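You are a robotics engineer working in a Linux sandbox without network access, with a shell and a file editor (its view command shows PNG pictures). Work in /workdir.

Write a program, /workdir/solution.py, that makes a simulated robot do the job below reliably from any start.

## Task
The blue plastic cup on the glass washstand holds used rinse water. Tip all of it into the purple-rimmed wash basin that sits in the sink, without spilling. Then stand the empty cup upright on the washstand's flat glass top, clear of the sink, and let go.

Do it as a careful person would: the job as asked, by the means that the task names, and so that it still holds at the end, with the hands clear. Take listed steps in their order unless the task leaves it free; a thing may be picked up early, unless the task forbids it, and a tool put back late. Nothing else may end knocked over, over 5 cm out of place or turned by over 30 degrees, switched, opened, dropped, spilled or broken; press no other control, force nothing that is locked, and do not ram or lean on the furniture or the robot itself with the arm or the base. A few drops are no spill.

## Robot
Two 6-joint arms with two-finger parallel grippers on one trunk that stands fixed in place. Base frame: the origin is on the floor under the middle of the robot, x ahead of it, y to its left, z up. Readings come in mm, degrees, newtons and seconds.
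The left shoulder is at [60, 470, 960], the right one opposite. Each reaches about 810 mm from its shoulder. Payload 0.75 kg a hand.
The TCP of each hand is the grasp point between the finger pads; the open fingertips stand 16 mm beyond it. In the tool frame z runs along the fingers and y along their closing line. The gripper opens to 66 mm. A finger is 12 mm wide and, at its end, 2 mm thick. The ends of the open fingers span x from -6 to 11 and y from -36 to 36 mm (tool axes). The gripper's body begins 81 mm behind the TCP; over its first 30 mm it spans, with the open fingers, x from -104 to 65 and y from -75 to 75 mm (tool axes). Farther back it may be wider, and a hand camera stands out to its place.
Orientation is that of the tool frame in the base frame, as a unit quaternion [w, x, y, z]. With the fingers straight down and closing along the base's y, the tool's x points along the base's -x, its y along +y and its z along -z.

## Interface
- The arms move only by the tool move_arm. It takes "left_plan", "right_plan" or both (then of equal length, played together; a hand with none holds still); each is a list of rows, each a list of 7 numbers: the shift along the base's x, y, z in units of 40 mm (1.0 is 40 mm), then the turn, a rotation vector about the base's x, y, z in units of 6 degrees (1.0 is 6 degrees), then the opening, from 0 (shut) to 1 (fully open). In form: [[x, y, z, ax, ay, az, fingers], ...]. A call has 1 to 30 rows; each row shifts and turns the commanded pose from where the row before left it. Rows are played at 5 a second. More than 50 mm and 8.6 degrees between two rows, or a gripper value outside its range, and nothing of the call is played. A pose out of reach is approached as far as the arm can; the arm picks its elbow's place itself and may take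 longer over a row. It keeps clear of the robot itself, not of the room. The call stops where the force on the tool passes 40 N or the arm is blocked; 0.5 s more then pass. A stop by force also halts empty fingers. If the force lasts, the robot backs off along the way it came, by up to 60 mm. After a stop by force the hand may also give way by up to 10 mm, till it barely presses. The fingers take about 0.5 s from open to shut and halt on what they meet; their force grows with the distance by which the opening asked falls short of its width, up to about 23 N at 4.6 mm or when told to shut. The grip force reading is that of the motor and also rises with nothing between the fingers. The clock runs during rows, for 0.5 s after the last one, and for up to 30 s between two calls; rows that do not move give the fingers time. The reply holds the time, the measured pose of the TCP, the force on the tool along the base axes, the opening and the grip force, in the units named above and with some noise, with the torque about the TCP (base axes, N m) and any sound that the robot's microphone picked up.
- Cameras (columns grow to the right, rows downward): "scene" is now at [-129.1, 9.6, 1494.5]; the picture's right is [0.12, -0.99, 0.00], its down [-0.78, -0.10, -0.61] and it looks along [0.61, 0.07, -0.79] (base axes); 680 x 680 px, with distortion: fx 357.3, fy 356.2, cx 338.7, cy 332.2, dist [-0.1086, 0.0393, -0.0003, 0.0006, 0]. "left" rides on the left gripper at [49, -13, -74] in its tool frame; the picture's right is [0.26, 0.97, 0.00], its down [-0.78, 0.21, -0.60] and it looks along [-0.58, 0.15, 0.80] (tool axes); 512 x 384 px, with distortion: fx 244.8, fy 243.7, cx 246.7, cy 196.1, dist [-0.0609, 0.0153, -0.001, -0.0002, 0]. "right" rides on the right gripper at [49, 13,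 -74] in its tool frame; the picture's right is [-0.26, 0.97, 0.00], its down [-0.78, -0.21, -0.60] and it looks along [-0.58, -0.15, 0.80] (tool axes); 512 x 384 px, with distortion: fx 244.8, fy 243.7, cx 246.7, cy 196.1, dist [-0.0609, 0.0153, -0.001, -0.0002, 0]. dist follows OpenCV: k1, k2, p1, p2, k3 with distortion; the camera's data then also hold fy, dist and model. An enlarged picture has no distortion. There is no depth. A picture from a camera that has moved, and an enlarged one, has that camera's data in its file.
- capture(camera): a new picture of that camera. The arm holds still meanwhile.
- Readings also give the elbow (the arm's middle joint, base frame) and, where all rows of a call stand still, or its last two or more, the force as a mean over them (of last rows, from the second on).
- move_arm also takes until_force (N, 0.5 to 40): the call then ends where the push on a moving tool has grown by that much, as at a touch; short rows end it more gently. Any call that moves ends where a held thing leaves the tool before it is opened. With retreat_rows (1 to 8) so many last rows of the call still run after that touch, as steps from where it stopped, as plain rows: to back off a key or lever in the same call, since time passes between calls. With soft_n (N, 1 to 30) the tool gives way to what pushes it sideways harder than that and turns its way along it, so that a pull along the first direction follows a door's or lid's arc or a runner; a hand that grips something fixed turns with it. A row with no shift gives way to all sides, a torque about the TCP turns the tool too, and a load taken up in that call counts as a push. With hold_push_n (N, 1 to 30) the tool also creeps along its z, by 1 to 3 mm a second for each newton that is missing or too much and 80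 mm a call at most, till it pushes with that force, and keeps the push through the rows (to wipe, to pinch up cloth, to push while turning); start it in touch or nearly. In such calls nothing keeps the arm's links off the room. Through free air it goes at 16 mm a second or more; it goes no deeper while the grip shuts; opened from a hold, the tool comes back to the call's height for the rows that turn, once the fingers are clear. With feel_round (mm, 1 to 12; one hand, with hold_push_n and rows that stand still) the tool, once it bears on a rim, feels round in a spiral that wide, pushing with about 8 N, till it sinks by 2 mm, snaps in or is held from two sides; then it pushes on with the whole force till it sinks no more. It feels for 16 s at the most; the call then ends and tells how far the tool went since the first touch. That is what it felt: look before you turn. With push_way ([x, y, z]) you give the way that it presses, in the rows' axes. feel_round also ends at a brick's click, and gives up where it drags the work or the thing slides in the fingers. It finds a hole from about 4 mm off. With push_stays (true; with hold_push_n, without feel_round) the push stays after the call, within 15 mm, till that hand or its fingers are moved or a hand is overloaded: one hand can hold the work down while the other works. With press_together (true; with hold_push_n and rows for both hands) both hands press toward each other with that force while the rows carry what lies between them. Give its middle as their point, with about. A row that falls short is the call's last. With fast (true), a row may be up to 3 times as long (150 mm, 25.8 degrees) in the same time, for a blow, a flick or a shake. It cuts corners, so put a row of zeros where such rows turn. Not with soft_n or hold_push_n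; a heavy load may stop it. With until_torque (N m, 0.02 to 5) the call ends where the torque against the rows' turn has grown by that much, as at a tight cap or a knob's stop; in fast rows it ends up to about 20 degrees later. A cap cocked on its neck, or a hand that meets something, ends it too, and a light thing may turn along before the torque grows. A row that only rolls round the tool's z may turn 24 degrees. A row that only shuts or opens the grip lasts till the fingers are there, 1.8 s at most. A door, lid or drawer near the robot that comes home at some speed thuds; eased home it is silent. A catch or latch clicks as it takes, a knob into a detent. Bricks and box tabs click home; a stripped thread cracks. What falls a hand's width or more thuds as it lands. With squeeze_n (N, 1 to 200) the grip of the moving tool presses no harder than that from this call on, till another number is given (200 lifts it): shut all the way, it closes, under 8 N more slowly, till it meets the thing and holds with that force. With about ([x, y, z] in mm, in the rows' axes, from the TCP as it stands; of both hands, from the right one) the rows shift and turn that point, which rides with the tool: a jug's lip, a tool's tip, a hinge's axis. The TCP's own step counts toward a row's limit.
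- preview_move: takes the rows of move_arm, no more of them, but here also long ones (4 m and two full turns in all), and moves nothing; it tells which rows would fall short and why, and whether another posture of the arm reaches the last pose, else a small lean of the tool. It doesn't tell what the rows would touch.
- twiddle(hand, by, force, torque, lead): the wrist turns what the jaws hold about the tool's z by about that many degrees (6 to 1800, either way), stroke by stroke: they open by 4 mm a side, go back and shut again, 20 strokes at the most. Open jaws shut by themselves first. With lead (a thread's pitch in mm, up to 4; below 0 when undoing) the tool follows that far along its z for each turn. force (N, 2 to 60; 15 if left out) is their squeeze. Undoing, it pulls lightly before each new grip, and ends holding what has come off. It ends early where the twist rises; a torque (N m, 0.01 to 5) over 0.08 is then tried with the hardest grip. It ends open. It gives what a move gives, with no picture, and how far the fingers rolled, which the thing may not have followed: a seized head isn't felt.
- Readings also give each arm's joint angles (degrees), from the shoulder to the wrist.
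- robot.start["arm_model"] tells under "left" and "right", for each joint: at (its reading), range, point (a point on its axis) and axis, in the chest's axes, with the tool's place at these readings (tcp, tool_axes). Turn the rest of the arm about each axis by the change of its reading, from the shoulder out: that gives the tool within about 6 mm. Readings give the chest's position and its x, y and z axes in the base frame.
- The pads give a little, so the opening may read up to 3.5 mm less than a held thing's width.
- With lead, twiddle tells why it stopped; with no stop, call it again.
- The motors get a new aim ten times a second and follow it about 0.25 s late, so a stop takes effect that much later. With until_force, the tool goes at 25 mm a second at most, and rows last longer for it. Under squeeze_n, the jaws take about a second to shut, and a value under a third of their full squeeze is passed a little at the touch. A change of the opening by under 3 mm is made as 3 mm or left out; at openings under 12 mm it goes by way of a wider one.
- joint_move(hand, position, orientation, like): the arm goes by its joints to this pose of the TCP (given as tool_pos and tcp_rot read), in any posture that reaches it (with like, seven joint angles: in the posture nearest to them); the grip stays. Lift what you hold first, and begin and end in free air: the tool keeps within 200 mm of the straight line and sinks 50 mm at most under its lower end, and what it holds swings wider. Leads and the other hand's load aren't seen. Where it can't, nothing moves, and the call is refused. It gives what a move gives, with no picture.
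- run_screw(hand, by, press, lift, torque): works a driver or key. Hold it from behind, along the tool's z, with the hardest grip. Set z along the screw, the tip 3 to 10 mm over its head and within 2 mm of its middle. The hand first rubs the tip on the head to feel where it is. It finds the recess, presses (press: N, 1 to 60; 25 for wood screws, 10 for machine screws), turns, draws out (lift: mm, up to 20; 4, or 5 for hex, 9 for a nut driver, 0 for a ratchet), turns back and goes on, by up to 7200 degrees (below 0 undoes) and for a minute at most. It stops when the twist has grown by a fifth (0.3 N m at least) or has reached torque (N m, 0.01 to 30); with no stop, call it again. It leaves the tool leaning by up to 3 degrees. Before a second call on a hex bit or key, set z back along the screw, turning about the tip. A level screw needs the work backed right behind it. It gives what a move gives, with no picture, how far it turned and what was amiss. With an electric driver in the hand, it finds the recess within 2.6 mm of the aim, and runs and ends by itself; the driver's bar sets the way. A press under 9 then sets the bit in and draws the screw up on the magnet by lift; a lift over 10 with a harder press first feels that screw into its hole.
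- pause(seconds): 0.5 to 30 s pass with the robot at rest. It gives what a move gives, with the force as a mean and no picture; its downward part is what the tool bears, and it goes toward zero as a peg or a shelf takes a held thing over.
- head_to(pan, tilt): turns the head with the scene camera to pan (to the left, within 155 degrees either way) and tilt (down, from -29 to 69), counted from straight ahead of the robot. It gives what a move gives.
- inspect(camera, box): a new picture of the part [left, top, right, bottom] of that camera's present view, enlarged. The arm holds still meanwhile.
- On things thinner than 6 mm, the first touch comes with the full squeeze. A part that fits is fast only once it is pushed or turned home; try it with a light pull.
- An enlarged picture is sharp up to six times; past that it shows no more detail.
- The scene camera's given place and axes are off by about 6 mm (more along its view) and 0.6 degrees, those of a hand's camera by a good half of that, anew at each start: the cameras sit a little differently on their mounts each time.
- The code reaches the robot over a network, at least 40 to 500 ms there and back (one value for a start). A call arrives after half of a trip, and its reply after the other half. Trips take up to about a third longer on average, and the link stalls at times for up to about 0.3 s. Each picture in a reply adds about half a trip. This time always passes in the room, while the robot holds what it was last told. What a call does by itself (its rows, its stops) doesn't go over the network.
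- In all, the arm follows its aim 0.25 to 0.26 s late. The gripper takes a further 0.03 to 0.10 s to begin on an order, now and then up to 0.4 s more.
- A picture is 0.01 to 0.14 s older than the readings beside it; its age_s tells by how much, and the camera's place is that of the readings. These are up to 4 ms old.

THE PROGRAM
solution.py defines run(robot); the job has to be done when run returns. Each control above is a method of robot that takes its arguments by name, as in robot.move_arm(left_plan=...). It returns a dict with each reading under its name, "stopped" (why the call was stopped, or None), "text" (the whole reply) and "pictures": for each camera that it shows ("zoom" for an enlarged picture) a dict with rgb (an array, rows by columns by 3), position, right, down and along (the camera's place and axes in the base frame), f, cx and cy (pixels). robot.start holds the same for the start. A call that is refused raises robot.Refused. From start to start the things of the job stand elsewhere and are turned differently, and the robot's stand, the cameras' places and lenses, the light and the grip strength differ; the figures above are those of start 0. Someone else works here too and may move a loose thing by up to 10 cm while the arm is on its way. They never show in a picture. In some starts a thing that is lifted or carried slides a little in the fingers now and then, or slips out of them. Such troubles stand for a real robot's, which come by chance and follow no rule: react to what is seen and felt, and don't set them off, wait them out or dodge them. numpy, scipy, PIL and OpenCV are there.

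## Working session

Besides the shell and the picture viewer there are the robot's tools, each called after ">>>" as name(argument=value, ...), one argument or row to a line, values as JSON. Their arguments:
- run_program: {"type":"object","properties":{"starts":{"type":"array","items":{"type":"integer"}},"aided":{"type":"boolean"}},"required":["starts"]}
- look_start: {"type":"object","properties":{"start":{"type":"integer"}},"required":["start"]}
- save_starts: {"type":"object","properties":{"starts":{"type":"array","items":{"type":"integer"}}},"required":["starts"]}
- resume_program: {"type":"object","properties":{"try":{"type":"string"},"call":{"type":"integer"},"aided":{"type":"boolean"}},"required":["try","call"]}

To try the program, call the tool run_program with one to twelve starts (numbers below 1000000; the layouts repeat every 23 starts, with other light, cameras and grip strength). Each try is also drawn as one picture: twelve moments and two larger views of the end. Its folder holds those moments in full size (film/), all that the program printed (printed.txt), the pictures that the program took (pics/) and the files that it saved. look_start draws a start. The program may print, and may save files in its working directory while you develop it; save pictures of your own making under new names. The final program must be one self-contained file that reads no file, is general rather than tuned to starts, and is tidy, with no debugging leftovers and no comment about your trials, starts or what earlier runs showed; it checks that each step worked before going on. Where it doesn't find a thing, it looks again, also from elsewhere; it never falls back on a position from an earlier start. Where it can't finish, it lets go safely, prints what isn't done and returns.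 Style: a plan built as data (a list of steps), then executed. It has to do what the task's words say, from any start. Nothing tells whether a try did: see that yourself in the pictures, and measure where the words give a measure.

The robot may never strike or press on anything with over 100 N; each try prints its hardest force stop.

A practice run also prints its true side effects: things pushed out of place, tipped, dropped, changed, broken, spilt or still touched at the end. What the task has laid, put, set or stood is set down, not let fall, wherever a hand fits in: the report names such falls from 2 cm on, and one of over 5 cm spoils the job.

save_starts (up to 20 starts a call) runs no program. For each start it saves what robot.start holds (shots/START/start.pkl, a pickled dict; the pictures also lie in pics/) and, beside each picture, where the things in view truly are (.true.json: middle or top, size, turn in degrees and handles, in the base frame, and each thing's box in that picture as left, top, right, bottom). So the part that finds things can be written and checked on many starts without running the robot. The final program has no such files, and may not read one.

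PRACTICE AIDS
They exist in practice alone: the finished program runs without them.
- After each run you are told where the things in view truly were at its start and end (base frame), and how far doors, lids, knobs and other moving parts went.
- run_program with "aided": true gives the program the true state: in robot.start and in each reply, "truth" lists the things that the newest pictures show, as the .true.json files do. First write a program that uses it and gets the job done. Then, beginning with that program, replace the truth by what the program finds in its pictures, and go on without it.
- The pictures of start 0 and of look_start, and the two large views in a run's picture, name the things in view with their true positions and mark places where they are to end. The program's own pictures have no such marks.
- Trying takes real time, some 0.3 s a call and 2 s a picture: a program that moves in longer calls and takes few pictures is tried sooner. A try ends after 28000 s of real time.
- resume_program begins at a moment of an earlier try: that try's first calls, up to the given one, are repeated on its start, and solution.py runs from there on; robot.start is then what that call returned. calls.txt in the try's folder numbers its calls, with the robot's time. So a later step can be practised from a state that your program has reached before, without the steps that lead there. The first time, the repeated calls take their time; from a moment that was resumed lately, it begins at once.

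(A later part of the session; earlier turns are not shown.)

```bash
cd /workdir; cat src/b_vision.py
```

```text
# ------------------------------------------------------------------------------------ vision

class View:
    """A picture with its camera, placed in the base frame unless a place is given."""

    def __init__(self, picture, place=None):
        self.picture = picture
        self.position, self.axes = place or (
            np.asarray(picture["position"], float),
            np.column_stack([picture[axis] for axis in ("right", "down", "along")]))
        rgb = cv2.GaussianBlur(picture["rgb"].astype(np.float32), (0, 0), 0.8)
        few = rgb[::4, ::4].reshape(-1, 3)
        grey = few[(few.min(1) > 0.7 * few.max(1)) & (few.sum(1) >= np.median(few.sum(1)))]
        white = np.median(grey, 0) + 1 if len(grey) > 50 else np.full(3, 90.0)
        self.rgb = rgb * (90.0 / white).astype(np.float32)
        red, green, blue = cv2.split(cv2.GaussianBlur(self.rgb, (0, 0), 0.8))
        self.amber = (red - blue) / (red + blue + 12)
        self.blue = np.clip((blue - np.maximum(red, 0.8 * green + 0.2 * red)) / (blue + 12) / 0.35, 0, 1)
        self.purple = np.clip((np.minimum(blue, 1.25 * red) - green) / (blue + green + 12), -0.02, 0.1)

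    def pixels(self, points, place=None):
        position, axes = place or (self.position, self.axes)
        seen = (points - position) @ axes
        depth = np.maximum(seen[..., 2], 1.0)
        x, y = np.clip(seen[..., 0] / depth, -3, 3), np.clip(seen[..., 1] / depth, -3, 3)
        k1, k2, p1, p2, k3 = self.picture.get("dist", np.zeros(5))
        r2 = x * x + y * y
        stretch = 1 + r2 * (k1 + r2 * (k2 + r2 * k3))
        x, y = (x * stretch + 2 * p1 * x * y + p2 * (r2 + 2 * x * x),
                y * stretch + 2 * p2 * x * y + p1 * (r2 + 2 * y * y))
        f = self.picture["f"]
        return np.stack([self.picture["cx"] + f * x,
                         self.picture["cy"] + self.picture.get("fy", f) * y], -1)

    def shows(self, pixels):
        return ((pixels > 2) & (pixels < np.array(self.rgb.shape[1::-1]) - 3)).all(-1)


def sample(field, pixels):
    if field.ndim == 3:
        return np.stack([sample(layer, pixels) for layer in np.moveaxis(field, 2, 0)], -1)
    return map_coordinates(field, [pixels[..., 1], pixels[..., 0]], order=1, mode="nearest")


def outward(pixels, ahead, inside):
    """Normals of an outline in the picture, pointing away from the pixels given as inside."""
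    normals = unit(ahead - pixels)[..., ::-1] * (1, -1)
    return normals * np.sign(((pixels - inside) * normals).sum(-1, keepdims=True))


def falling(field):
    """Edge strength along lines of pixels: how fast the field falls on the way out."""
    return lambda lines: -np.gradient(sample(field, lines), axis=1)


def changing(rgb):
    """Edge strength along lines of pixels: how fast the colour changes."""
    return lambda lines: np.linalg.norm(np.gradient(sample(rgb, lines), axis=1), axis=-1)


def fit_outline(outline, guess, spread, passes, visible):
    """Move a model's outline onto the edges of a picture.

    outline(values) gives its pixels and their normals. Each pass is (edge strength, reach in
    pixels). Returns the values, and the shares of the outline that are in view and on an edge.
    """
    values = np.array(guess, float)
    spread = np.asarray(spread, float)
    for strength, reach in passes:
        pixels, normals = outline(values)
        steps = np.arange(-reach - 0.5, reach + 0.6, 0.5)
        found = strength(pixels[:, None] + steps[:, None] * normals[:, None])
        peak = found[:, 1:-1].argmax(1) + 1
        before, best, after = (found[np.arange(len(peak)), peak + k] for k in (-1, 0, 1))
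        bend = np.minimum(before - 2 * best + after, -1e-9)
        offsets = steps[peak] + np.clip(0.25 * (before - after) / bend, -0.25, 0.25)
        seen = visible(pixels)
        if seen.sum() < 8:
            return values, 0.0, 0.0
        trust = seen * np.clip(best / max(np.median(best[seen]), 1e-9), 0, 1)
        slopes = np.column_stack([((outline(values + nudge)[0] - pixels) * normals).sum(1) / 0.01
                                  for nudge in 0.01 * np.diag(spread)])
        change = np.zeros(len(values))
        for tolerance in np.geomspace(reach, max(0.4, reach / 6), 8):
            weights = trust / (tolerance ** 2 + (offsets - slopes @ change) ** 2)
            change = np.linalg.solve(slopes.T @ (weights[:, None] * slopes) + np.eye(len(values)),
                                     slopes.T @ (weights * offsets) - (values - guess) / spread)
        values += change * spread
    return values, seen.mean(), (np.abs(offsets - slopes @ change) < 1.0)[seen].mean()


class Washstand:
    """The washstand's place in the base frame."""

    def __init__(self, x, y, yaw):
        self.origin, self.axes = np.array([x, y, 0.0]), turn(UP * yaw)

    def to_base(self, flat):
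        return self.origin + at_height(flat, GLASS_HEIGHT) @ self.axes.T

    def to_own(self, points):
        return (points - self.origin) @ self.axes


def inside_glass(flat):
    """How far points in the washstand's frame lie inside the glass top's edge."""
    starts, sides = GLASS_OUTLINE, np.roll(GLASS_OUTLINE, -1, 0) - GLASS_OUTLINE
    away = flat[..., None, :2] - starts
    along = np.clip((away * sides).sum(-1) / (sides * sides).sum(-1), 0, 1)
    distances = np.linalg.norm(away - along[..., None] * sides, axis=-1)
    leftward = sides[:, 0] * away[..., 1] - sides[:, 1] * away[..., 0]
    nearest = distances.argmin(-1)[..., None]
    return np.copysign(distances.min(-1), np.take_along_axis(leftward, nearest, -1)[..., 0])


def flat_room(flat):
    """How far points in the washstand's frame lie from both the glass's edge and the sink."""
    return np.minimum(inside_glass(flat), np.linalg.norm(flat[..., :2], axis=-1) - SINK_RADIUS)


def find_washstand(view):
    """Match the shape of the glass top to what is amber at its height."""
    cell, half = 12.0, 35
    floor = grid(np.arange(-500, 1500, cell), np.arange(-1300, 1300, cell))
    pixels = view.pixels(at_height(floor, GLASS_HEIGHT))
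    amber = (np.clip(sample(view.amber, pixels) / 0.3, 0, 1) * view.shows(pixels)).astype(np.float32)
    side = cell * np.arange(-half, half + 1)
    room = flat_room(grid(side, side))
    shape = ((room > 0) * 1.0 - ((room < -10) & (room > -60))).astype(np.float32)
    matches = []
    for yaw in range(-180, 180, 5):
        turned = cv2.warpAffine(shape, cv2.getRotationMatrix2D((half, half), yaw, 1), shape.shape)
        scores = cv2.matchTemplate(amber, turned, cv2.TM_CCORR) / (room > 0).sum()
        i, j = np.unravel_index(scores.argmax(), scores.shape)
        matches.append((scores.max(), *floor[i + half, j + half], yaw))
    score, *guess = max(matches)
    corners = zip(GLASS_OUTLINE, np.roll(GLASS_OUTLINE, -1, 0))
    edge = np.vstack([between(a, b, np.arange(0, 1, 15 / np.linalg.norm(b - a))) for a, b in corners])

    def outline(values):
        stand = Washstand(*values)
        pixels = view.pixels(stand.to_base(edge))
        return pixels, outward(pixels, np.roll(pixels, -1, 0), pixels.mean(0))

    passes = [(falling(np.clip(view.amber, 0, 0.4)), reach) for reach in (10, 6, 4)]
    values, _, agreed = fit_outline(outline, guess, (20, 20, 4), passes, view.shows)
    return Washstand(*values) if score > 0.4 and agreed > 0.25 else None


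def find_basin(view, stand):
    """The middle of the basin: where its purple band fits, in the sink."""
    side = np.arange(-60, 61, 3.0)
    middles = at_height(stand.to_base(grid(side, side).reshape(-1, 2)), BAND_HEIGHT)
    spokes = heading(np.arange(0, 360, 8.0))
    inner, band, outer = (sample(view.purple, view.pixels(middles[:, None] + spokes * radius))
                          for radius in BAND_RADIUS + np.array([-24, 0, 24]))
    scores = (band - (inner + outer) / 2).mean(1)
    return middles[scores.argmax()] if scores.max() > 0.02 else None


def cup_outline(view, foot, axis):
    """Pixels and normals of the cup's silhouette: both sides, the foot and the rim.

    foot may hold many places at once.
    """
    foot, axis = np.asarray(foot)[..., None, :], unit(axis)
    eye = view.position - foot
    rise = (eye * axis).sum(-1, keepdims=True)
    level = eye - rise * axis
    near = unit(level)
    across = np.cross(axis, near)
    taper = (CUP_RIM_RADIUS - CUP_FOOT_RADIUS) / CUP_HEIGHT
    graze = np.arccos(np.clip((CUP_FOOT_RADIUS + taper * rise)
                              / np.linalg.norm(level, axis=-1, keepdims=True), -0.99, 0.99))
    wall = np.linspace(5, CUP_HEIGHT - 3, 24)[:, None]
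    arc = np.linspace(-0.92, 0.92, 16)[:, None]
    front, back = graze * arc, np.pi + (np.pi - graze) * arc
    angles = np.concatenate([graze + 0 * wall, -graze + 0 * wall, np.where(rise > 0, front, back),
                             np.where(rise > CUP_HEIGHT, back, front)], -2)
    heights = np.vstack([wall, wall, 0 * arc + 0.8, 0 * arc + CUP_HEIGHT - 0.3])
    on_wall = (np.arange(len(heights)) < 2 * len(wall))[:, None]

    def project(angle, height):
        spoke = np.cos(angle) * near + np.sin(angle) * across
        return view.pixels(foot + height * axis + (CUP_FOOT_RADIUS + taper * height) * spoke)

    pixels = project(angles, heights)
    ahead = project(angles + 0.01 * ~on_wall, heights + 0.5 * on_wall)
    return pixels, outward(pixels, ahead, view.pixels(foot + axis * CUP_HEIGHT / 2))


def cup_likeness(view, feet, axis, visible):
    """For each place, how much bluer the picture is just inside the cup's outline than outside."""
    pixels, normals = cup_outline(view, feet, axis)
    step = 0.06 * np.linalg.norm(pixels - pixels.mean(-2, keepdims=True), axis=-1).mean(-1)
    step = (step[..., None, None] + 1.5) * normals
    seen = visible(pixels)
    contrast = sample(view.blue, pixels - step) - sample(view.blue, pixels + step)
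    return (contrast * seen).sum(-1) / np.maximum(seen.sum(-1), 0.5 * seen.shape[-1])


def find_cup(view, stand):
    """The foot of the cup where it stands upright on the glass."""
    spots = grid(np.arange(-350, 370, 7.0), np.arange(-250, 260, 7.0)).reshape(-1, 2)
    feet = stand.to_base(spots[flat_room(spots) > -10])
    scores = cup_likeness(view, feet, UP, view.shows)
    passes = [(falling(view.blue), 5), (falling(view.blue), 3), (changing(view.rgb), 2)]
    values, _, agreed = fit_outline(lambda v: cup_outline(view, at_height(v, GLASS_HEIGHT), UP),
                                    feet[scores.argmax(), :2], (10, 10), passes, view.shows)
    return at_height(values, GLASS_HEIGHT) if scores.max() > 0.4 and agreed > 0.4 else None


def find_clutter(view, stand, cup):
    """Points on the glass that something other than the cup covers, such as the rag."""
    spots = grid(np.arange(-350, 370, 5.0), np.arange(-250, 260, 5.0))
    points = stand.to_base(spots)
    pixels = view.pixels(points)
    hidden = np.zeros(view.amber.shape, np.uint8)
    rim, normals = cup_outline(view, *cup)
    cv2.fillConvexPoly(hidden, cv2.convexHull(np.round(rim + 2 * normals).astype(np.int32)), 1)
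    covered = (flat_room(spots) > 6) & view.shows(pixels) & (sample(hidden, pixels) == 0)
    covered &= (sample(view.amber, pixels) < 0.2) & (sample(view.rgb, pixels).max(-1) > 35)
    covered = cv2.morphologyEx(covered.astype(np.uint8), cv2.MORPH_OPEN, np.ones((3, 3), np.uint8))
    _, labels, sizes, _ = cv2.connectedComponentsWithStats(covered)
    return points[(labels > 0) & (sizes[labels, cv2.CC_STAT_AREA] >= 60)]


def fingers(opening):
    """The outlines of both fingers in the tool frame."""
    finger = FINGER - (0, (FULL_OPENING - opening) / 2, 0)
    return np.array([finger, finger * (1, -1, 1)])


def find_mount(pictures, nominal):
    """Where the hand's camera truly sits, from its pictures of the open fingers.

    The brightest of several pictures leaves the fingers dark against a light ground.
    """
    view = View(dict(pictures[0], rgb=np.max([p["rgb"] for p in pictures], 0)), nominal)
    dark = -np.log(view.rgb.max(2) + 10)
    edges = [(0, 1, np.linspace(0, 0.96, 24)), (1, 2, np.linspace(0.25, 0.75, 6)),
             (2, 3, np.linspace(0.04, 1, 24))]
    pair = fingers(FULL_OPENING)
    points, ahead = (np.vstack([between(f[a], f[b], shares + more) for f in pair for a, b, shares in edges])
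                     for more in (0, 0.01))
    inside = np.repeat(pair.mean(1), len(points) // 2, 0)

    def place(values):
        return nominal[0] + values[:3], turn(values[3:]) @ nominal[1]

    def outline(values):
        pixels, *others = (view.pixels(p, place(values)) for p in (points, ahead, inside))
        return pixels, outward(pixels, *others)

    side = np.arange(-12, 12.1, 1.2)
    shifts = grid(side, side, side).reshape(-1, 3)
    pixels, step = view.pixels(points - shifts[:, None]), 4 * outline(np.zeros(6))[1]
    scores = np.clip(sample(dark, pixels - step) - sample(dark, pixels + step), -0.6, 0.6).mean(1)
    passes = [(falling(dark), 6), (falling(-view.rgb.max(2)), 3), (falling(-view.rgb.max(2)), 2)]
    values, _, agreed = fit_outline(outline, np.r_[shifts[scores.argmax()], 0, 0, 0],
                                    (3, 3, 3, 0.1, 0.1, 0.1), passes, view.shows)
    return place(values) if agreed > 0.75 else None


def sight_cup(view, opening, guesses, doubt):
    """The cup in the tool frame, looked for within doubt mm of any of the guesses."""
    hidden = np.zeros(view.amber.shape, np.uint8)
    for finger in fingers(opening):
        longer = np.vstack([finger, finger[[0, 3]] + 0.25 * (finger[[0, 3]] - finger[[1, 2]])])
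        hull = cv2.convexHull(np.round(view.pixels(longer)).astype(np.int32))
        cv2.fillConvexPoly(hidden, hull, 1)
        cv2.polylines(hidden, [hull], True, 1, 9)

    def visible(pixels):
        return view.shows(pixels) & (sample(hidden, pixels) == 0)

    def search(foot, axis):
        for reach in (doubt, doubt / 5):
            side = np.linspace(-reach, reach, 13)
            feet = foot + grid(side, side, side[::2]).reshape(-1, 3) @ view.axes.T
            scores = cup_likeness(view, feet, axis, visible)
            foot = feet[scores.argmax()]
        return scores.max(), *foot, *axis

    _, *guess = max(search(*cup) for cup in guesses)
    passes = [(falling(view.blue), reach) for reach in (14, 8, 5)]
    passes += [(changing(view.rgb), reach) for reach in (4, 3, 2)]
    values, seen, agreed = fit_outline(lambda v: cup_outline(view, v[:3], v[3:]), guess,
                                       (8, 8, 8, 0.05, 0.05, 0.05), passes, visible)
    found = Cup(values[:3], unit(values[3:]))
    likeness = cup_likeness(view, *found, visible)
    note(seen=seen, agreed=agreed, likeness=likeness, foot=found.foot, axis=found.axis)
    return found if seen > 0.3 and agreed > 0.6 and likeness > 0.35 else None
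```

```bash
cd /workdir; cat src/c_arm.py src/d_routes.py
```

```text
# --------------------------------------------------------------------------------------- arm

LEVEL_TOOL = turn((0, 90, 0))


def euler(order, *angles):
    return Rotation.from_euler(order, np.stack(np.broadcast_arrays(*angles), -1), degrees=True).as_matrix()


def tool_axes(yaw, pitch, roll):
    """The tool's axes; pitch is counted down from level, and roll is about the fingers."""
    return euler("ZYX", yaw, pitch, roll) @ LEVEL_TOOL


def level_angles(up):
    """The pitch and roll at which a direction given in the tool frame points straight up."""
    return np.degrees([np.arcsin(-up[2]), np.arctan2(up[1], -up[0])])


def twist_between(a, b):
    return Rotation.from_matrix(b @ a.T).as_rotvec(degrees=True)


def line(a, b, shares):
    """Poses on the straight way from one pose to another."""
    return Pose(between(a.position, b.position, shares),
                turn(np.multiply.outer(shares, twist_between(a.axes, b.axes))) @ a.axes)


def raised(pose, height):
    return Pose(pose.position + height * UP, pose.axes)


def drawn_back(pose, distance):
    return Pose(pose.position - distance * pose.axes[:, 2], pose.axes)


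def hand_points():
    """Points on the fingers and on the boxes that enclose the rest of the hand, in the tool frame."""
    boxes = [grid(*(np.linspace(*span, 3) for span in box)).reshape(-1, 3) for box in HAND_BOXES]
    pair = fingers(FULL_OPENING)
    return np.vstack([*pair, *((pair + np.roll(pair, 1, 1)) / 2), *boxes])


def cup_points(cup):
    """Points round the cup's foot and rim."""
    across = unit(np.cross(cup.axis, (0, 1, 0)))
    ring = heading(np.arange(0, 360, 30.0))[:, :2] @ np.array([across, np.cross(cup.axis, across)])
    return np.vstack([cup.foot + CUP_FOOT_RADIUS * ring,
                      cup.foot + CUP_HEIGHT * cup.axis + CUP_RIM_RADIUS * ring])


class Arm:
    """One arm with its hand and the hand's camera."""

    def __init__(self, robot, side):
        self.robot, self.side, self.reply = robot, side, robot.start
        self.shoulder = np.array(SHOULDERS[side])
        self.jaws = FULL_OPENING
        self.take_stock()
        self.home = self.pose
        view = View(robot.start["pictures"][side])
        self.told_mount = (view.position - self.home.position) @ self.home.axes, self.home.axes.T @ view.axes
        self.mount = None
        self.finger_pictures = [view.picture]

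    def take_stock(self):
        """Take the measured pose as the commanded one."""
        self.ordered = self.pose
        self.bias = Pose(np.zeros(3), np.eye(3))

    def read(self, name):
        return np.asarray(self.reply[f"{self.side}_{name}"], float)

    @property
    def pose(self):
        return Pose(self.read("tool_pos"), Rotation.from_quat(np.roll(self.read("tcp_rot"), -1)).as_matrix())

    def to_tool(self, cup):
        position, axes = self.pose
        return Cup((cup.foot - position) @ axes, cup.axis @ axes)

    def to_base(self, cup):
        position, axes = self.pose
        return Cup(position + axes @ cup.foot, axes @ cup.axis)

    def joints(self, poses):
        """The joint angles for poses. One that is too far off gets a stretched arm."""
        x, y, rise = np.moveaxis(poses.position - WRIST * poses.axes[..., 2] - self.shoulder, -1, 0)
        swing, slope = np.degrees(np.arctan2(y, x)), np.arctan2(rise, np.hypot(x, y))
        span = np.sqrt(x * x + y * y + rise * rise)
        upper, fore = (np.degrees(slope + way * np.arccos(np.clip((a * a + span * span - b * b)
                                                                  / (2 * a * span), -1, 1)))
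                       for a, b, way in ((UPPER_ARM, FOREARM, 1), (FOREARM, UPPER_ARM, -1)))
        rest = euler("ZY", swing, -fore).swapaxes(-1, -2) @ poses.axes @ LEVEL_TOOL.T
        return np.concatenate([np.stack([swing, 90 - upper - ELBOW_BEND, upper - fore + ELBOW_BEND], -1),
                               Rotation.from_matrix(rest).as_euler("XYX", degrees=True)], -1)

    def links(self, joints):
        """The elbow, the wrist and the tool's pose for joint angles."""
        swing, lift, fold, *wrist_angles = np.moveaxis(joints, -1, 0)
        elbow = self.shoulder + UPPER_ARM * euler("ZY", swing, lift + ELBOW_BEND - 90)[..., 0]
        forearm = euler("ZY", swing, lift + fold - 90)
        wrist = elbow + FOREARM * forearm[..., 0]
        axes = forearm @ euler("XYX", *wrist_angles) @ LEVEL_TOOL
        return elbow, wrist, Pose(wrist + WRIST * axes[..., 2], axes)

    def pose_for(self, target, carried, bend, pitch, roll):
        """The pose that brings a point given in the tool frame to the target."""
        aside = (tool_axes(bend, pitch, roll) @ (carried + (0, 0, WRIST)))[1]
        x, y, _ = target - self.shoulder
        swing = np.degrees(np.arctan2(y, x) - np.arcsin(np.clip(aside / np.hypot(x, y), -1, 1)))
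        axes = tool_axes(swing + bend, pitch, roll)
        return Pose(target - axes @ carried, axes)

    def play(self, poses, openings):
        rows, ordered = [], self.ordered
        for pose, opening in zip(poses, openings):
            rows.append(np.r_[(pose.position - ordered.position) / 40,
                              twist_between(ordered.axes, pose.axes) / 6, opening / FULL_OPENING].tolist())
            ordered = pose
        self.reply = self.robot.move_arm(**{f"{self.side}_plan": rows})
        self.ordered, self.jaws = ordered, openings[-1]
        if self.reply["stopped"] or "out of reach" in self.reply["text"]:
            self.take_stock()
            raise Setback(f"the arm did not get there ({self.reply['stopped'] or 'out of reach'})")

    def glide(self, goal, seconds):
        """Ease to a pose, each joint led by what its friction holds back."""
        time = np.linspace(0, 1, int(np.ceil(5 * seconds)) + 1)
        shares = time * time * (3 - 2 * time)
        joints = self.joints(line(self.pose, goal, shares))
        lead = JOINT_PLAY * np.clip(np.diff(joints, axis=0) / np.diff(shares)[:, None] / 0.15, -1, 1)
        aims = self.links(joints[1:] + lead)[2]
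        aims = list(map(Pose, aims.position + self.bias.position, aims.axes @ self.bias.axes))
        self.play(aims + aims[-1:], [self.jaws] * (len(aims) + 1))
        led = self.links(self.joints(self.pose) + lead[-1])[2]
        self.bias = Pose(self.ordered.position - led.position, led.axes.T @ self.ordered.axes)

    def go(self, goal, speed):
        """Go straight to a pose at about this many mm a second; turning counts as going too."""
        start = self.pose
        steps = np.diff(self.joints(line(start, goal, np.linspace(0, 1, 21))), axis=0)
        seconds = max(np.linalg.norm(goal.position - start.position),
                      5.5 * np.linalg.norm(twist_between(start.axes, goal.axes)),
                      1.2 * np.abs(steps).max() * len(steps)) / speed
        parts = int(seconds // 5) + 1
        for part in range(1, parts + 1):
            self.glide(line(start, goal, part / parts), 0.5 + seconds / parts)

    def settle(self, goal, speed, within):
        """Go to a pose, and correct until the readings are within so many mm of it."""
        for _ in range(3):
            self.go(goal, speed)
            if np.linalg.norm(goal.position - self.pose.position) < within:
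                break

    def swing(self, aside):
        """Shift the fingers along their closing line by the first joint, which has the least play."""
        position, axes = self.pose
        angle = np.degrees(aside / (np.cross(UP, position - self.shoulder) @ axes[:, 1]))
        about = turn(angle * UP)
        self.go(Pose(self.shoulder + about @ (position - self.shoulder), about @ axes), CLOSE_SPEED)

    def set_jaws(self, openings):
        """Open or shut the fingers through these openings in mm."""
        self.play([self.ordered] * len(openings), openings)

    def look(self, guesses, doubt):
        """The cup in the tool frame, or None. Pictures of the open fingers place the camera."""
        picture = self.robot.capture(camera=self.side)["pictures"][self.side]
        opening = float(self.read("opening"))
        if opening > FULL_OPENING - 1 and (self.mount is None or len(self.finger_pictures) < 3):
            self.finger_pictures.append(picture)
            self.mount = find_mount(self.finger_pictures, self.told_mount) or self.mount
        return sight_cup(View(picture, self.mount or self.told_mount), opening, guesses, doubt)


# ------------------------------------------------------------------------------------ routes

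class Room:
    """The washstand with what stands on and around it."""

    def __init__(self, stand, basin, clutter):
        self.stand, self.basin = stand, basin
        self.clutter = cKDTree(np.vstack([stand.to_own(clutter)[:, :2], TAP_POSTS[0][:2]]))

    def clearance(self, points):
        """How far points keep off everything. Heights are well known, so they count double."""
        own = self.stand.to_own(points)
        flat, (x, y, z) = own[..., :2], np.moveaxis(own, -1, 0)
        posts = [*TAP_POSTS, (0, 0, SINK_RADIUS, SINK_HEIGHT),
                 (*self.stand.to_own(self.basin)[:2], BASIN_RADIUS, BASIN_HEIGHT)]
        solids = [(np.hypot(x - px, y - py) - radius, top) for px, py, radius, top in posts]
        solids += [(self.clutter.query(flat)[0], CLUTTER_HEIGHT), (-np.inf, GLASS_HEIGHT)]
        return np.min([*(np.maximum(beside, 2 * (z - top)) for beside, top in solids),
                       BACK_WALL - y, SIDE_WALL - x, np.maximum(CURTAIN_FRONT - y, CURTAIN_HEM - z)], 0)

    def spots(self, near):
        """Places on the glass with room for the cup's foot; the roomy ones near a place come first."""
        spots = grid(np.arange(-350, 370, 8.0), np.arange(-250, 260, 8.0)).reshape(-1, 2)
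        spare = np.minimum(flat_room(spots), self.clutter.query(spots)[0] + 5) - CUP_FOOT_RADIUS
        feet, spare = self.stand.to_base(spots[spare > 6]), spare[spare > 6]
        merits = np.minimum(spare, 30) - 0.05 * np.linalg.norm(feet - near, axis=1)
        return [(feet[i], merits[i]) for i in np.argsort(-merits)]


def route_clearance(arm, room, idle, route, held=None):
    """The least clearance of hand, forearm and held cup along a route; -inf if it can't be followed."""
    legs = [line(a, b, np.linspace(0, 1, 9)) for a, b in zip(route, route[1:])]
    poses = Pose(*map(np.concatenate, zip(*legs)))
    joints = arm.joints(poses)
    if (joints < JOINT_LOW).any() or (joints > JOINT_HIGH).any() or np.abs(np.diff(joints, axis=0)).max() > 70:
        return -np.inf
    shape = hand_points() if held is None else np.vstack([hand_points(), cup_points(held)])
    hand = poses.position[:, None] + shape @ poses.axes.swapaxes(1, 2)
    forearm = between(*arm.links(joints)[:2], np.linspace(0, 1, 5))

    def clearance(points):
        apart = points - idle.pose.position
        return np.minimum(room.clearance(points),
                          np.maximum(np.hypot(apart[..., 0], apart[..., 1]) - 110, -30 - apart[..., 2])).min()

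    return min(clearance(hand), clearance(forearm) - FOREARM_RADIUS)


def upright_pose(arm, foot, held, bend, lean=UP):
    """The pose that has the held cup's foot at a place and its axis along lean."""
    pose = arm.pose_for(foot, held.foot, bend, *level_angles(held.axis))
    axes = turn(np.degrees(np.cross(UP, lean))) @ pose.axes
    return Pose(foot - axes @ held.foot, axes)


def gripped_cup():
    """Where the cup is to sit in the tool frame."""
    axis = UP @ tool_axes(0, GRIP_PITCH, 0)
    return Cup(-GRIP_HEIGHT * axis, axis)


def look_pose(grip):
    """The pose above a grip from which the hand's camera sees the whole cup."""
    yaw = np.degrees(np.arctan2(grip.axes[1, 2], grip.axes[0, 2]))
    return Pose(at_height(grip.position - LOOK_BACK * heading(yaw), GLASS_HEIGHT + LOOK_HEIGHT),
                tool_axes(yaw, LOOK_PITCH, 0))


def pour_pose(arm, basin, held, way, roll, extra):
    """The pose that has the cup rolled over so far, just high enough, aimed at the basin's middle."""
    pitch, level = level_angles(held.axis)
    pitch += (np.clip(58 - pitch, 0, 25) - pitch) * roll / POUR_ROLLS[-1]
    aim = held.foot + (CUP_HEIGHT + POUR_LEAD) * held.axis
    position, axes = arm.pose_for(basin, aim, way * POUR_BEND, pitch, level + way * roll)
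    lowest = (np.vstack([hand_points(), cup_points(held)]) @ axes[2]).min()
    return Pose(at_height(position, BASIN_HEIGHT + POUR_GAP + extra - lowest), axes)


def crossing(a, b, height):
    """The level way from above one pose to above another, the held cup so high over the glass."""
    level = max(a.position[2], b.position[2], GLASS_HEIGHT + GRIP_HEIGHT + height)
    return [Pose(at_height(pose.position, level), pose.axes) for pose in (a, b)]
```

```bash
cd /workdir; cat src/e_job.py dev/z_log.py dev/build.sh
```

```text
# --------------------------------------------------------------------------------------- job

class Job:
    """What is known and done so far, with one method for each step."""

    def __init__(self, robot):
        self.robot = robot
        self.arm, self.idle = (Arm(robot, side) for side in SHOULDERS)
        self.stand = self.room = None
        self.shift = np.zeros(3)  # from where the head camera sees things to where the hand finds them
        self.cup = None  # where the cup stands or last stood
        self.held = None  # where it sits in the hand
        self.bend = self.way = self.extra = 0
        self.roll = 0
        self.around = False  # the open hand is down at the cup
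        self.emptied = self.misplaced = False

    def plan(self):
        """The steps that are still to do."""
        fetch = [Step("find the cup and the basin", self.survey),
                 Step("bring a hand over the cup", self.reach),
                 Step("put the fingers round the cup", self.close_in),
                 Step("grip the cup", self.grip)]
        lift = [Step("lift the cup", self.lift)]
        pour = [Step("carry the cup over the basin", self.carry),
                *(Step("tip the cup", partial(self.tip, roll)) for roll in POUR_ROLLS[1:]),
                Step("let the cup drain", self.drain),
                Step("right the cup", self.right)]
        put = [Step("bring the cup over the glass", self.bring),
               Step("set the cup down", self.set_down),
               Step("let go of the cup", self.let_go),
               Step("take the hand away", self.withdraw)]
        check = [Step("see the cup stand clear of the sink", self.check)]
        if self.held:
            return lift + ([] if self.emptied else pour) + put + check
        if not self.emptied:
            return fetch + lift + pour + put + check
        return (fetch + lift + put if self.misplaced else []) + check

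    # Looking with the head camera.

    def scene(self):
        view = View(self.robot.capture(camera="scene")["pictures"]["scene"])
        view.position = view.position + self.shift
        return view

    def head_to(self, pan, tilt):
        self.robot.head_to(pan=float(np.clip(pan, -150, 150)), tilt=float(np.clip(tilt, 20, 68)))
        self.stand, self.shift = None, np.zeros(3)

    def make_way(self):
        """Take both hands back to where they began, and outward from there."""
        for arm, outward in zip((self.arm, self.idle), np.sign([self.arm.shoulder[1], self.idle.shoulder[1]])):
            position, axes = arm.home
            arm.go(Pose(np.array([220.0, 430.0 * outward, position[2]]), axes), FREE_SPEED)

    def survey(self):
        pan, tilt = self.robot.start["head pan, tilt"]
        changes = [self.make_way, *(partial(self.head_to, pan + aside, tilt + down)
                                    for aside, down in ((20, 0), (-20, 0), (0, -20), (65, 0), (-65, 0), (0, 0)))]
        for change in [None, None, *changes]:
            if change:
                change()
            view = self.scene()
            stand = self.stand or find_washstand(view)
            if stand is None:
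                continue
            basin, foot = find_basin(view, stand), find_cup(view, stand)
            if basin is not None and foot is not None:
                self.stand, self.cup = stand, Cup(foot, UP)
                self.room = Room(stand, basin, find_clutter(view, stand, self.cup))
                return
        raise Setback("no view shows the basin and the cup standing on the washstand")

    def review(self):
        """See again where the basin and the loose things are, with the cup in the hand."""
        view = self.scene()
        basin = find_basin(view, self.stand)
        self.room = Room(self.stand, self.room.basin if basin is None else basin,
                         find_clutter(view, self.stand, self.arm.to_base(self.held)))

    # Choosing ways.

    def merit(self, arm, route, held=None):
        idle = self.idle if arm is self.arm else self.arm
        clearance = route_clearance(arm, self.room, idle, route, held)
        return min(clearance, AMPLE_CLEARANCE) if clearance > LEAST_CLEARANCE else -np.inf

    def best_pour(self, arm, held):
        """Merit, way of rolling and extra height of the best pour."""
        return max((self.merit(arm, [pour_pose(arm, self.room.basin, held, way, roll, extra)
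                                     for roll in POUR_ROLLS], held) - extra / 10, way, extra)
                   for way in (-1, 1) for extra in (0, 40, 80))

    def best_grip(self, arm):
        """Merit and bend of the best grip, counting the pour that follows."""
        pour, way, _ = self.best_pour(arm, gripped_cup())
        merits = []
        for bend in GRIP_BENDS:
            grip = upright_pose(arm, self.cup.foot, gripped_cup(), bend)
            merit = self.merit(arm, [look_pose(grip), drawn_back(grip, APPROACH[0]), grip])
            merits.append((pour + merit - abs(bend) / 20 - 3 * (bend * way < 0), bend))
        return max(merits)

    def best_crossing(self, goal):
        """Merit and route of the best way for the held cup to above a pose."""
        routes = [crossing(self.arm.pose, goal, height) for height in CARRY_HEIGHTS]
        return max(((self.merit(self.arm, route, self.held) - rank, route) for rank, route in enumerate(routes)),
                   key=lambda option: option[0])

    def grip_pose(self):
        return upright_pose(self.arm, self.cup.foot, gripped_cup(), self.bend, self.cup.axis)

    # Taking the cup.

    def reach(self):
        (merit, self.bend), other = self.best_grip(self.arm), self.best_grip(self.idle)
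        if other[0] > merit + 5:
            if np.linalg.norm(self.arm.pose.position - self.arm.home.position) > 20:
                self.arm.go(self.arm.home, FREE_SPEED)
            self.arm, self.idle, (merit, self.bend) = self.idle, self.arm, other
        if merit == -np.inf:
            raise Setback("neither hand has a clear way to the cup and on to the basin")
        note(side=self.arm.side, bend=self.bend, merit=merit, cup=self.cup.foot, own=self.stand.to_own(self.cup.foot))
        self.arm.go(look_pose(self.grip_pose()), FREE_SPEED)
        seen = find_cup(self.scene(), self.stand)
        if seen is not None and np.linalg.norm(seen - self.cup.foot) > 10:
            raise Setback("the cup has been moved")
        found = self.arm.look([self.arm.to_tool(self.cup)], 45)
        if found is None:
            raise Setback("the hand's camera does not show the cup")
        foot = self.arm.to_base(found).foot
        shift = at_height(foot - self.cup.foot, 0.0)
        note(shift=shift)
        if np.linalg.norm(shift) > 40:
            raise Setback("the cup has been moved")
        self.shift, self.cup = self.shift + shift, Cup(foot, UP)
        self.stand.origin = self.stand.origin + shift
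        self.room.basin = self.room.basin + shift

    def track(self):
        """See the standing cup from the hand; returns where the fingers are to meet its axis."""
        found = self.arm.look([self.arm.to_tool(self.cup)], 15)
        if found is None or np.linalg.norm(self.arm.to_base(found).foot - self.cup.foot) > 18:
            raise Setback("the cup is no longer where it stood")
        self.cup = self.arm.to_base(found)
        return found.foot + GRIP_HEIGHT * found.axis

    def centre(self):
        """Bring the cup into the middle between the fingers."""
        for _ in range(3):
            middle = self.track()
            if abs(middle[1]) < 1.0:
                break
            self.arm.swing(middle[1])
        return middle

    def close_in(self):
        self.around = True
        self.arm.go(drawn_back(self.grip_pose(), APPROACH[0]), FREE_SPEED)
        self.track()
        for distance in APPROACH[1:]:
            self.arm.go(drawn_back(self.grip_pose(), distance), CLOSE_SPEED)
            middle = self.centre()
        for _ in range(2):
            if np.linalg.norm(middle) > 3.5:
                self.arm.go(self.grip_pose(), CLOSE_SPEED)
                middle = self.centre()
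        if np.linalg.norm(middle) > 7:
            raise Setback("the fingers are not round the cup")

    def grip(self):
        self.held = self.arm.to_tool(self.cup)
        self.arm.set_jaws([62, 59, 56, 53, 0, 0, 0])
        self.around = False
        self.watch()

    def watch(self):
        """See how the cup sits in the hand now."""
        if self.arm.read("opening") < 1.5 * CUP_FOOT_RADIUS:
            self.held = None
            raise Setback("the cup is not in the hand")
        pivots = [turn((0, angle, 0)) for angle in range(-48, 49, 8)]
        found = (self.arm.look([self.held], 8)
                 or self.arm.look([Cup(p @ self.held.foot, p @ self.held.axis) for p in pivots], 20))
        if found is None:
            raise Setback("the hand's camera does not show how the cup sits")
        self.held = found

    def lift(self):
        self.arm.go(crossing(self.arm.pose, self.arm.pose, CARRY_HEIGHTS[0])[0], CARRY_SPEED)
        self.watch()
        self.review()

    # Pouring.

    def pour_pose(self, roll):
        return pour_pose(self.arm, self.room.basin, self.held, self.way, roll, self.extra)

    def cross(self, route):
        if route[0].position[2] > self.arm.pose.position[2] + 10:
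            self.arm.go(route[0], CARRY_SPEED)
        self.arm.go(route[1], CARRY_SPEED)
        self.watch()

    def carry(self):
        merit, self.way, self.extra = self.best_pour(self.arm, self.held)
        way_there, route = self.best_crossing(self.pour_pose(0))
        note(pour=merit, way=self.way, extra=self.extra, cross=way_there, z=route[0].position[2], basin=self.room.basin)
        if merit + way_there == -np.inf:
            raise Setback("there is no clear way to pour")
        self.cross(route)

    def tip(self, roll):
        self.roll = roll
        self.arm.go(self.pour_pose(roll), POUR_SPEED)
        self.watch()
        note(cup=self.arm.to_base(self.held).axis, miss=self.pour_pose(roll).position - self.arm.pose.position)

    def drain(self):
        if angle_between(self.arm.to_base(self.held).axis, UP) < 105:
            self.arm.go(self.pour_pose(self.roll), POUR_SPEED)
        self.robot.pause(seconds=3)
        self.watch()
        if angle_between(self.arm.to_base(self.held).axis, UP) < 100:
            raise Setback("the cup is not tipped far enough to be empty")
        self.emptied = True

    def right(self):
        for roll in [roll for roll in POUR_ROLLS[-2::-2] if roll < self.roll]:
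            self.arm.go(self.pour_pose(roll), FREE_SPEED)
            self.roll = roll
        self.watch()

    # Putting the cup back.

    def bring(self):
        self.review()
        options = []
        for foot, roominess in self.room.spots(self.cup.foot)[::3]:
            if options and roominess + AMPLE_CLEARANCE < max(option[0] for option in options):
                break
            for bend in GRIP_BENDS:
                down = upright_pose(self.arm, foot, self.held, bend)
                merit = self.merit(self.arm, [raised(down, CARRY_HEIGHTS[0]), down,
                                              drawn_back(down, APPROACH[0]), look_pose(down)])
                options.append((roominess + merit - abs(bend - self.bend) / 15, *foot[:2], bend))
        merit, *place, bend = max(options, default=(-np.inf, 0, 0, 0))
        foot = np.r_[place, self.cup.foot[2]]
        way_there, route = self.best_crossing(upright_pose(self.arm, foot, self.held, bend, self.cup.axis))
        note(merit=merit, cross=way_there, bend=bend, foot=foot, own=self.stand.to_own(foot), tried=len(options))
        if merit + way_there == -np.inf:
            raise Setback("there is no clear place for the cup on the glass")
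        self.cup, self.bend = Cup(foot, self.cup.axis), bend
        self.cross(route)

    def standing_pose(self, height):
        return raised(upright_pose(self.arm, self.cup.foot, self.held, self.bend, self.cup.axis), height)

    def set_down(self):
        """Lower the cup in short steps until the hand no longer follows them."""
        self.arm.settle(self.standing_pose(28), CARRY_SPEED, 5)
        self.watch()
        self.arm.go(self.standing_pose(9), CLOSE_SPEED)
        step, unspent = 2.5, 0.0
        for _ in range(14):
            before = self.arm.pose
            self.arm.go(raised(before, -step), CLOSE_SPEED)
            sunk = before.position[2] - self.arm.pose.position[2]
            unspent = max(0.0, unspent + step - sunk - 0.5)
            note(above=self.arm.pose.position[2] - self.standing_pose(0).position[2], sunk=sunk, unspent=unspent)
            if unspent > 3:
                self.watch()
                return
        raise Setback("the cup does not meet the glass")

    def let_go(self):
        self.cup, self.held, self.around = self.arm.to_base(self.held), None, True
        self.misplaced = False
        self.arm.set_jaws([*np.arange(self.arm.read("opening") - 5, FULL_OPENING, 3.1), *[FULL_OPENING] * 3])
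        self.centre()

    def withdraw(self):
        pose = self.arm.pose
        self.arm.go(drawn_back(pose, APPROACH[2]), CLOSE_SPEED)
        self.arm.go(drawn_back(pose, APPROACH[0]), CARRY_SPEED)
        self.arm.go(look_pose(pose), FREE_SPEED)
        self.around = False

    def check(self):
        self.survey()
        spare = flat_room(self.stand.to_own(self.cup.foot)) - CUP_FOOT_RADIUS
        note(final=self.cup.foot, spare=spare)
        self.misplaced = spare < 5
        if self.misplaced:
            raise Setback("the cup stands too near the sink or the edge")

    # Setbacks.

    def recover(self):
        """Get back to where the plan can go on: the held cup upright, or the open hand in free air."""
        if self.held and self.arm.read("opening") < 1.5 * CUP_FOOT_RADIUS:
            self.held = None
        if self.held:
            if self.roll:
                self.right()
            return
        self.roll = 0
        self.arm.set_jaws([FULL_OPENING] * 4)
        if self.around or self.arm.pose.position[2] < GLASS_HEIGHT + LOOK_HEIGHT - 20:
            self.withdraw()


def run(robot):
    job = Job(robot)
    steps = []
    for _ in range(ATTEMPTS):
        steps = steps + job.plan()
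        try:
            while steps:
                steps[0].action()
                steps.pop(0)
            print("Done: the water is in the basin, and the empty cup stands on the glass.")
            return
        except (Setback, robot.Refused) as trouble:
            print(f"Could not {steps[0].text}: {trouble}.")
            steps = []
            job.recover()


np.set_printoptions(precision=2, suppress=True, linewidth=220)
def note(**k): print('      note', {a: np.round(b, 2).tolist() if not isinstance(b, str) else b for a, b in k.items()})
class Logged:
    def __init__(self, robot): self._r = robot; self.start = robot.start; self.Refused = robot.Refused; self.log = []; self.n = 0
    def __getattr__(self, name):
        def call(**k):
            r = getattr(self._r, name)(**k); self.n += 1
            self.log.append((name, k, r))
            h = 'left' if 'left_plan' in k else 'right' if 'right_plan' in k else None
            if h: print(f"    [{self.n}] t={r['time']} rows={len(k[h+'_plan'])} pos={r[h+'_tool_pos']} q={r[h+'_joint angles']} F={r[h+'_force']} open={r[h+'_opening']} grip={r[h+'_finger_force']}", r['stopped'] or '', [l for l in r['text'].split('\n') if 'sound' in l or 'hear' in l] or '')
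            else: print(f"    [{self.n}] {name} {k}")
            return r
        return call
_run = run
def run(robot):
    import pickle
    r = Logged(robot)
    try: _run(r)
    finally: pickle.dump((robot.start, r.log), open('log.pkl', 'wb'))
cd /workdir; cat src/a_head.py src/b_vision.py src/c_arm.py src/d_routes.py src/e_job.py dev/z_log.py > solution.py; python3 -m py_compile solution.py
```

```bash
cd /workdir; cat > dev/z_log.py <<'EOF'


np.set_printoptions(precision=2, suppress=True, linewidth=220)
_lines = []
def note(**k): _lines.append('      note ' + str({a: np.round(b, 2).tolist() if not isinstance(b, str) else b for a, b in k.items()}))
_print = print
def print(*a):
    _lines.append(' '.join(map(str, a))); _print(*a)
class Logged:
    def __init__(self, robot): self._r = robot; self.start = robot.start; self.Refused = robot.Refused; self.log = []; self.n = 0
    def __getattr__(self, name):
        def call(**k):
            r = getattr(self._r, name)(**k); self.n += 1
            self.log.append((name, k, r))
            h = 'left' if 'left_plan' in k else 'right' if 'right_plan' in k else None
            if h: _lines.append(f"    [{self.n}] t={r['time']} rows={len(k[h+'_plan'])} pos={r[h+'_tool_pos']} q={r[h+'_joint angles']} F={r[h+'_force']} open={r[h+'_opening']} grip={r[h+'_finger_force']} {r['stopped'] or ''} {[l for l in r['text'].splitlines() if 'sound' in l or 'hear' in l] or ''}")
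            else: _lines.append(f"    [{self.n}] {name} {k}")
            return r
        return call
_run = run
def run(robot):
    import pickle
    r = Logged(robot)
    try: _run(r)
    finally:
        pickle.dump((robot.start, r.log), open('log.pkl', 'wb'))
        open('debug.txt', 'w').write('\n'.join(_lines) + '\n')
EOF
sh dev/build.sh; df -h /workdir | tail -1; du -sh runs
```

```text
/dev/vda        252G  1.7G   80G   3% /
131M	runs
```

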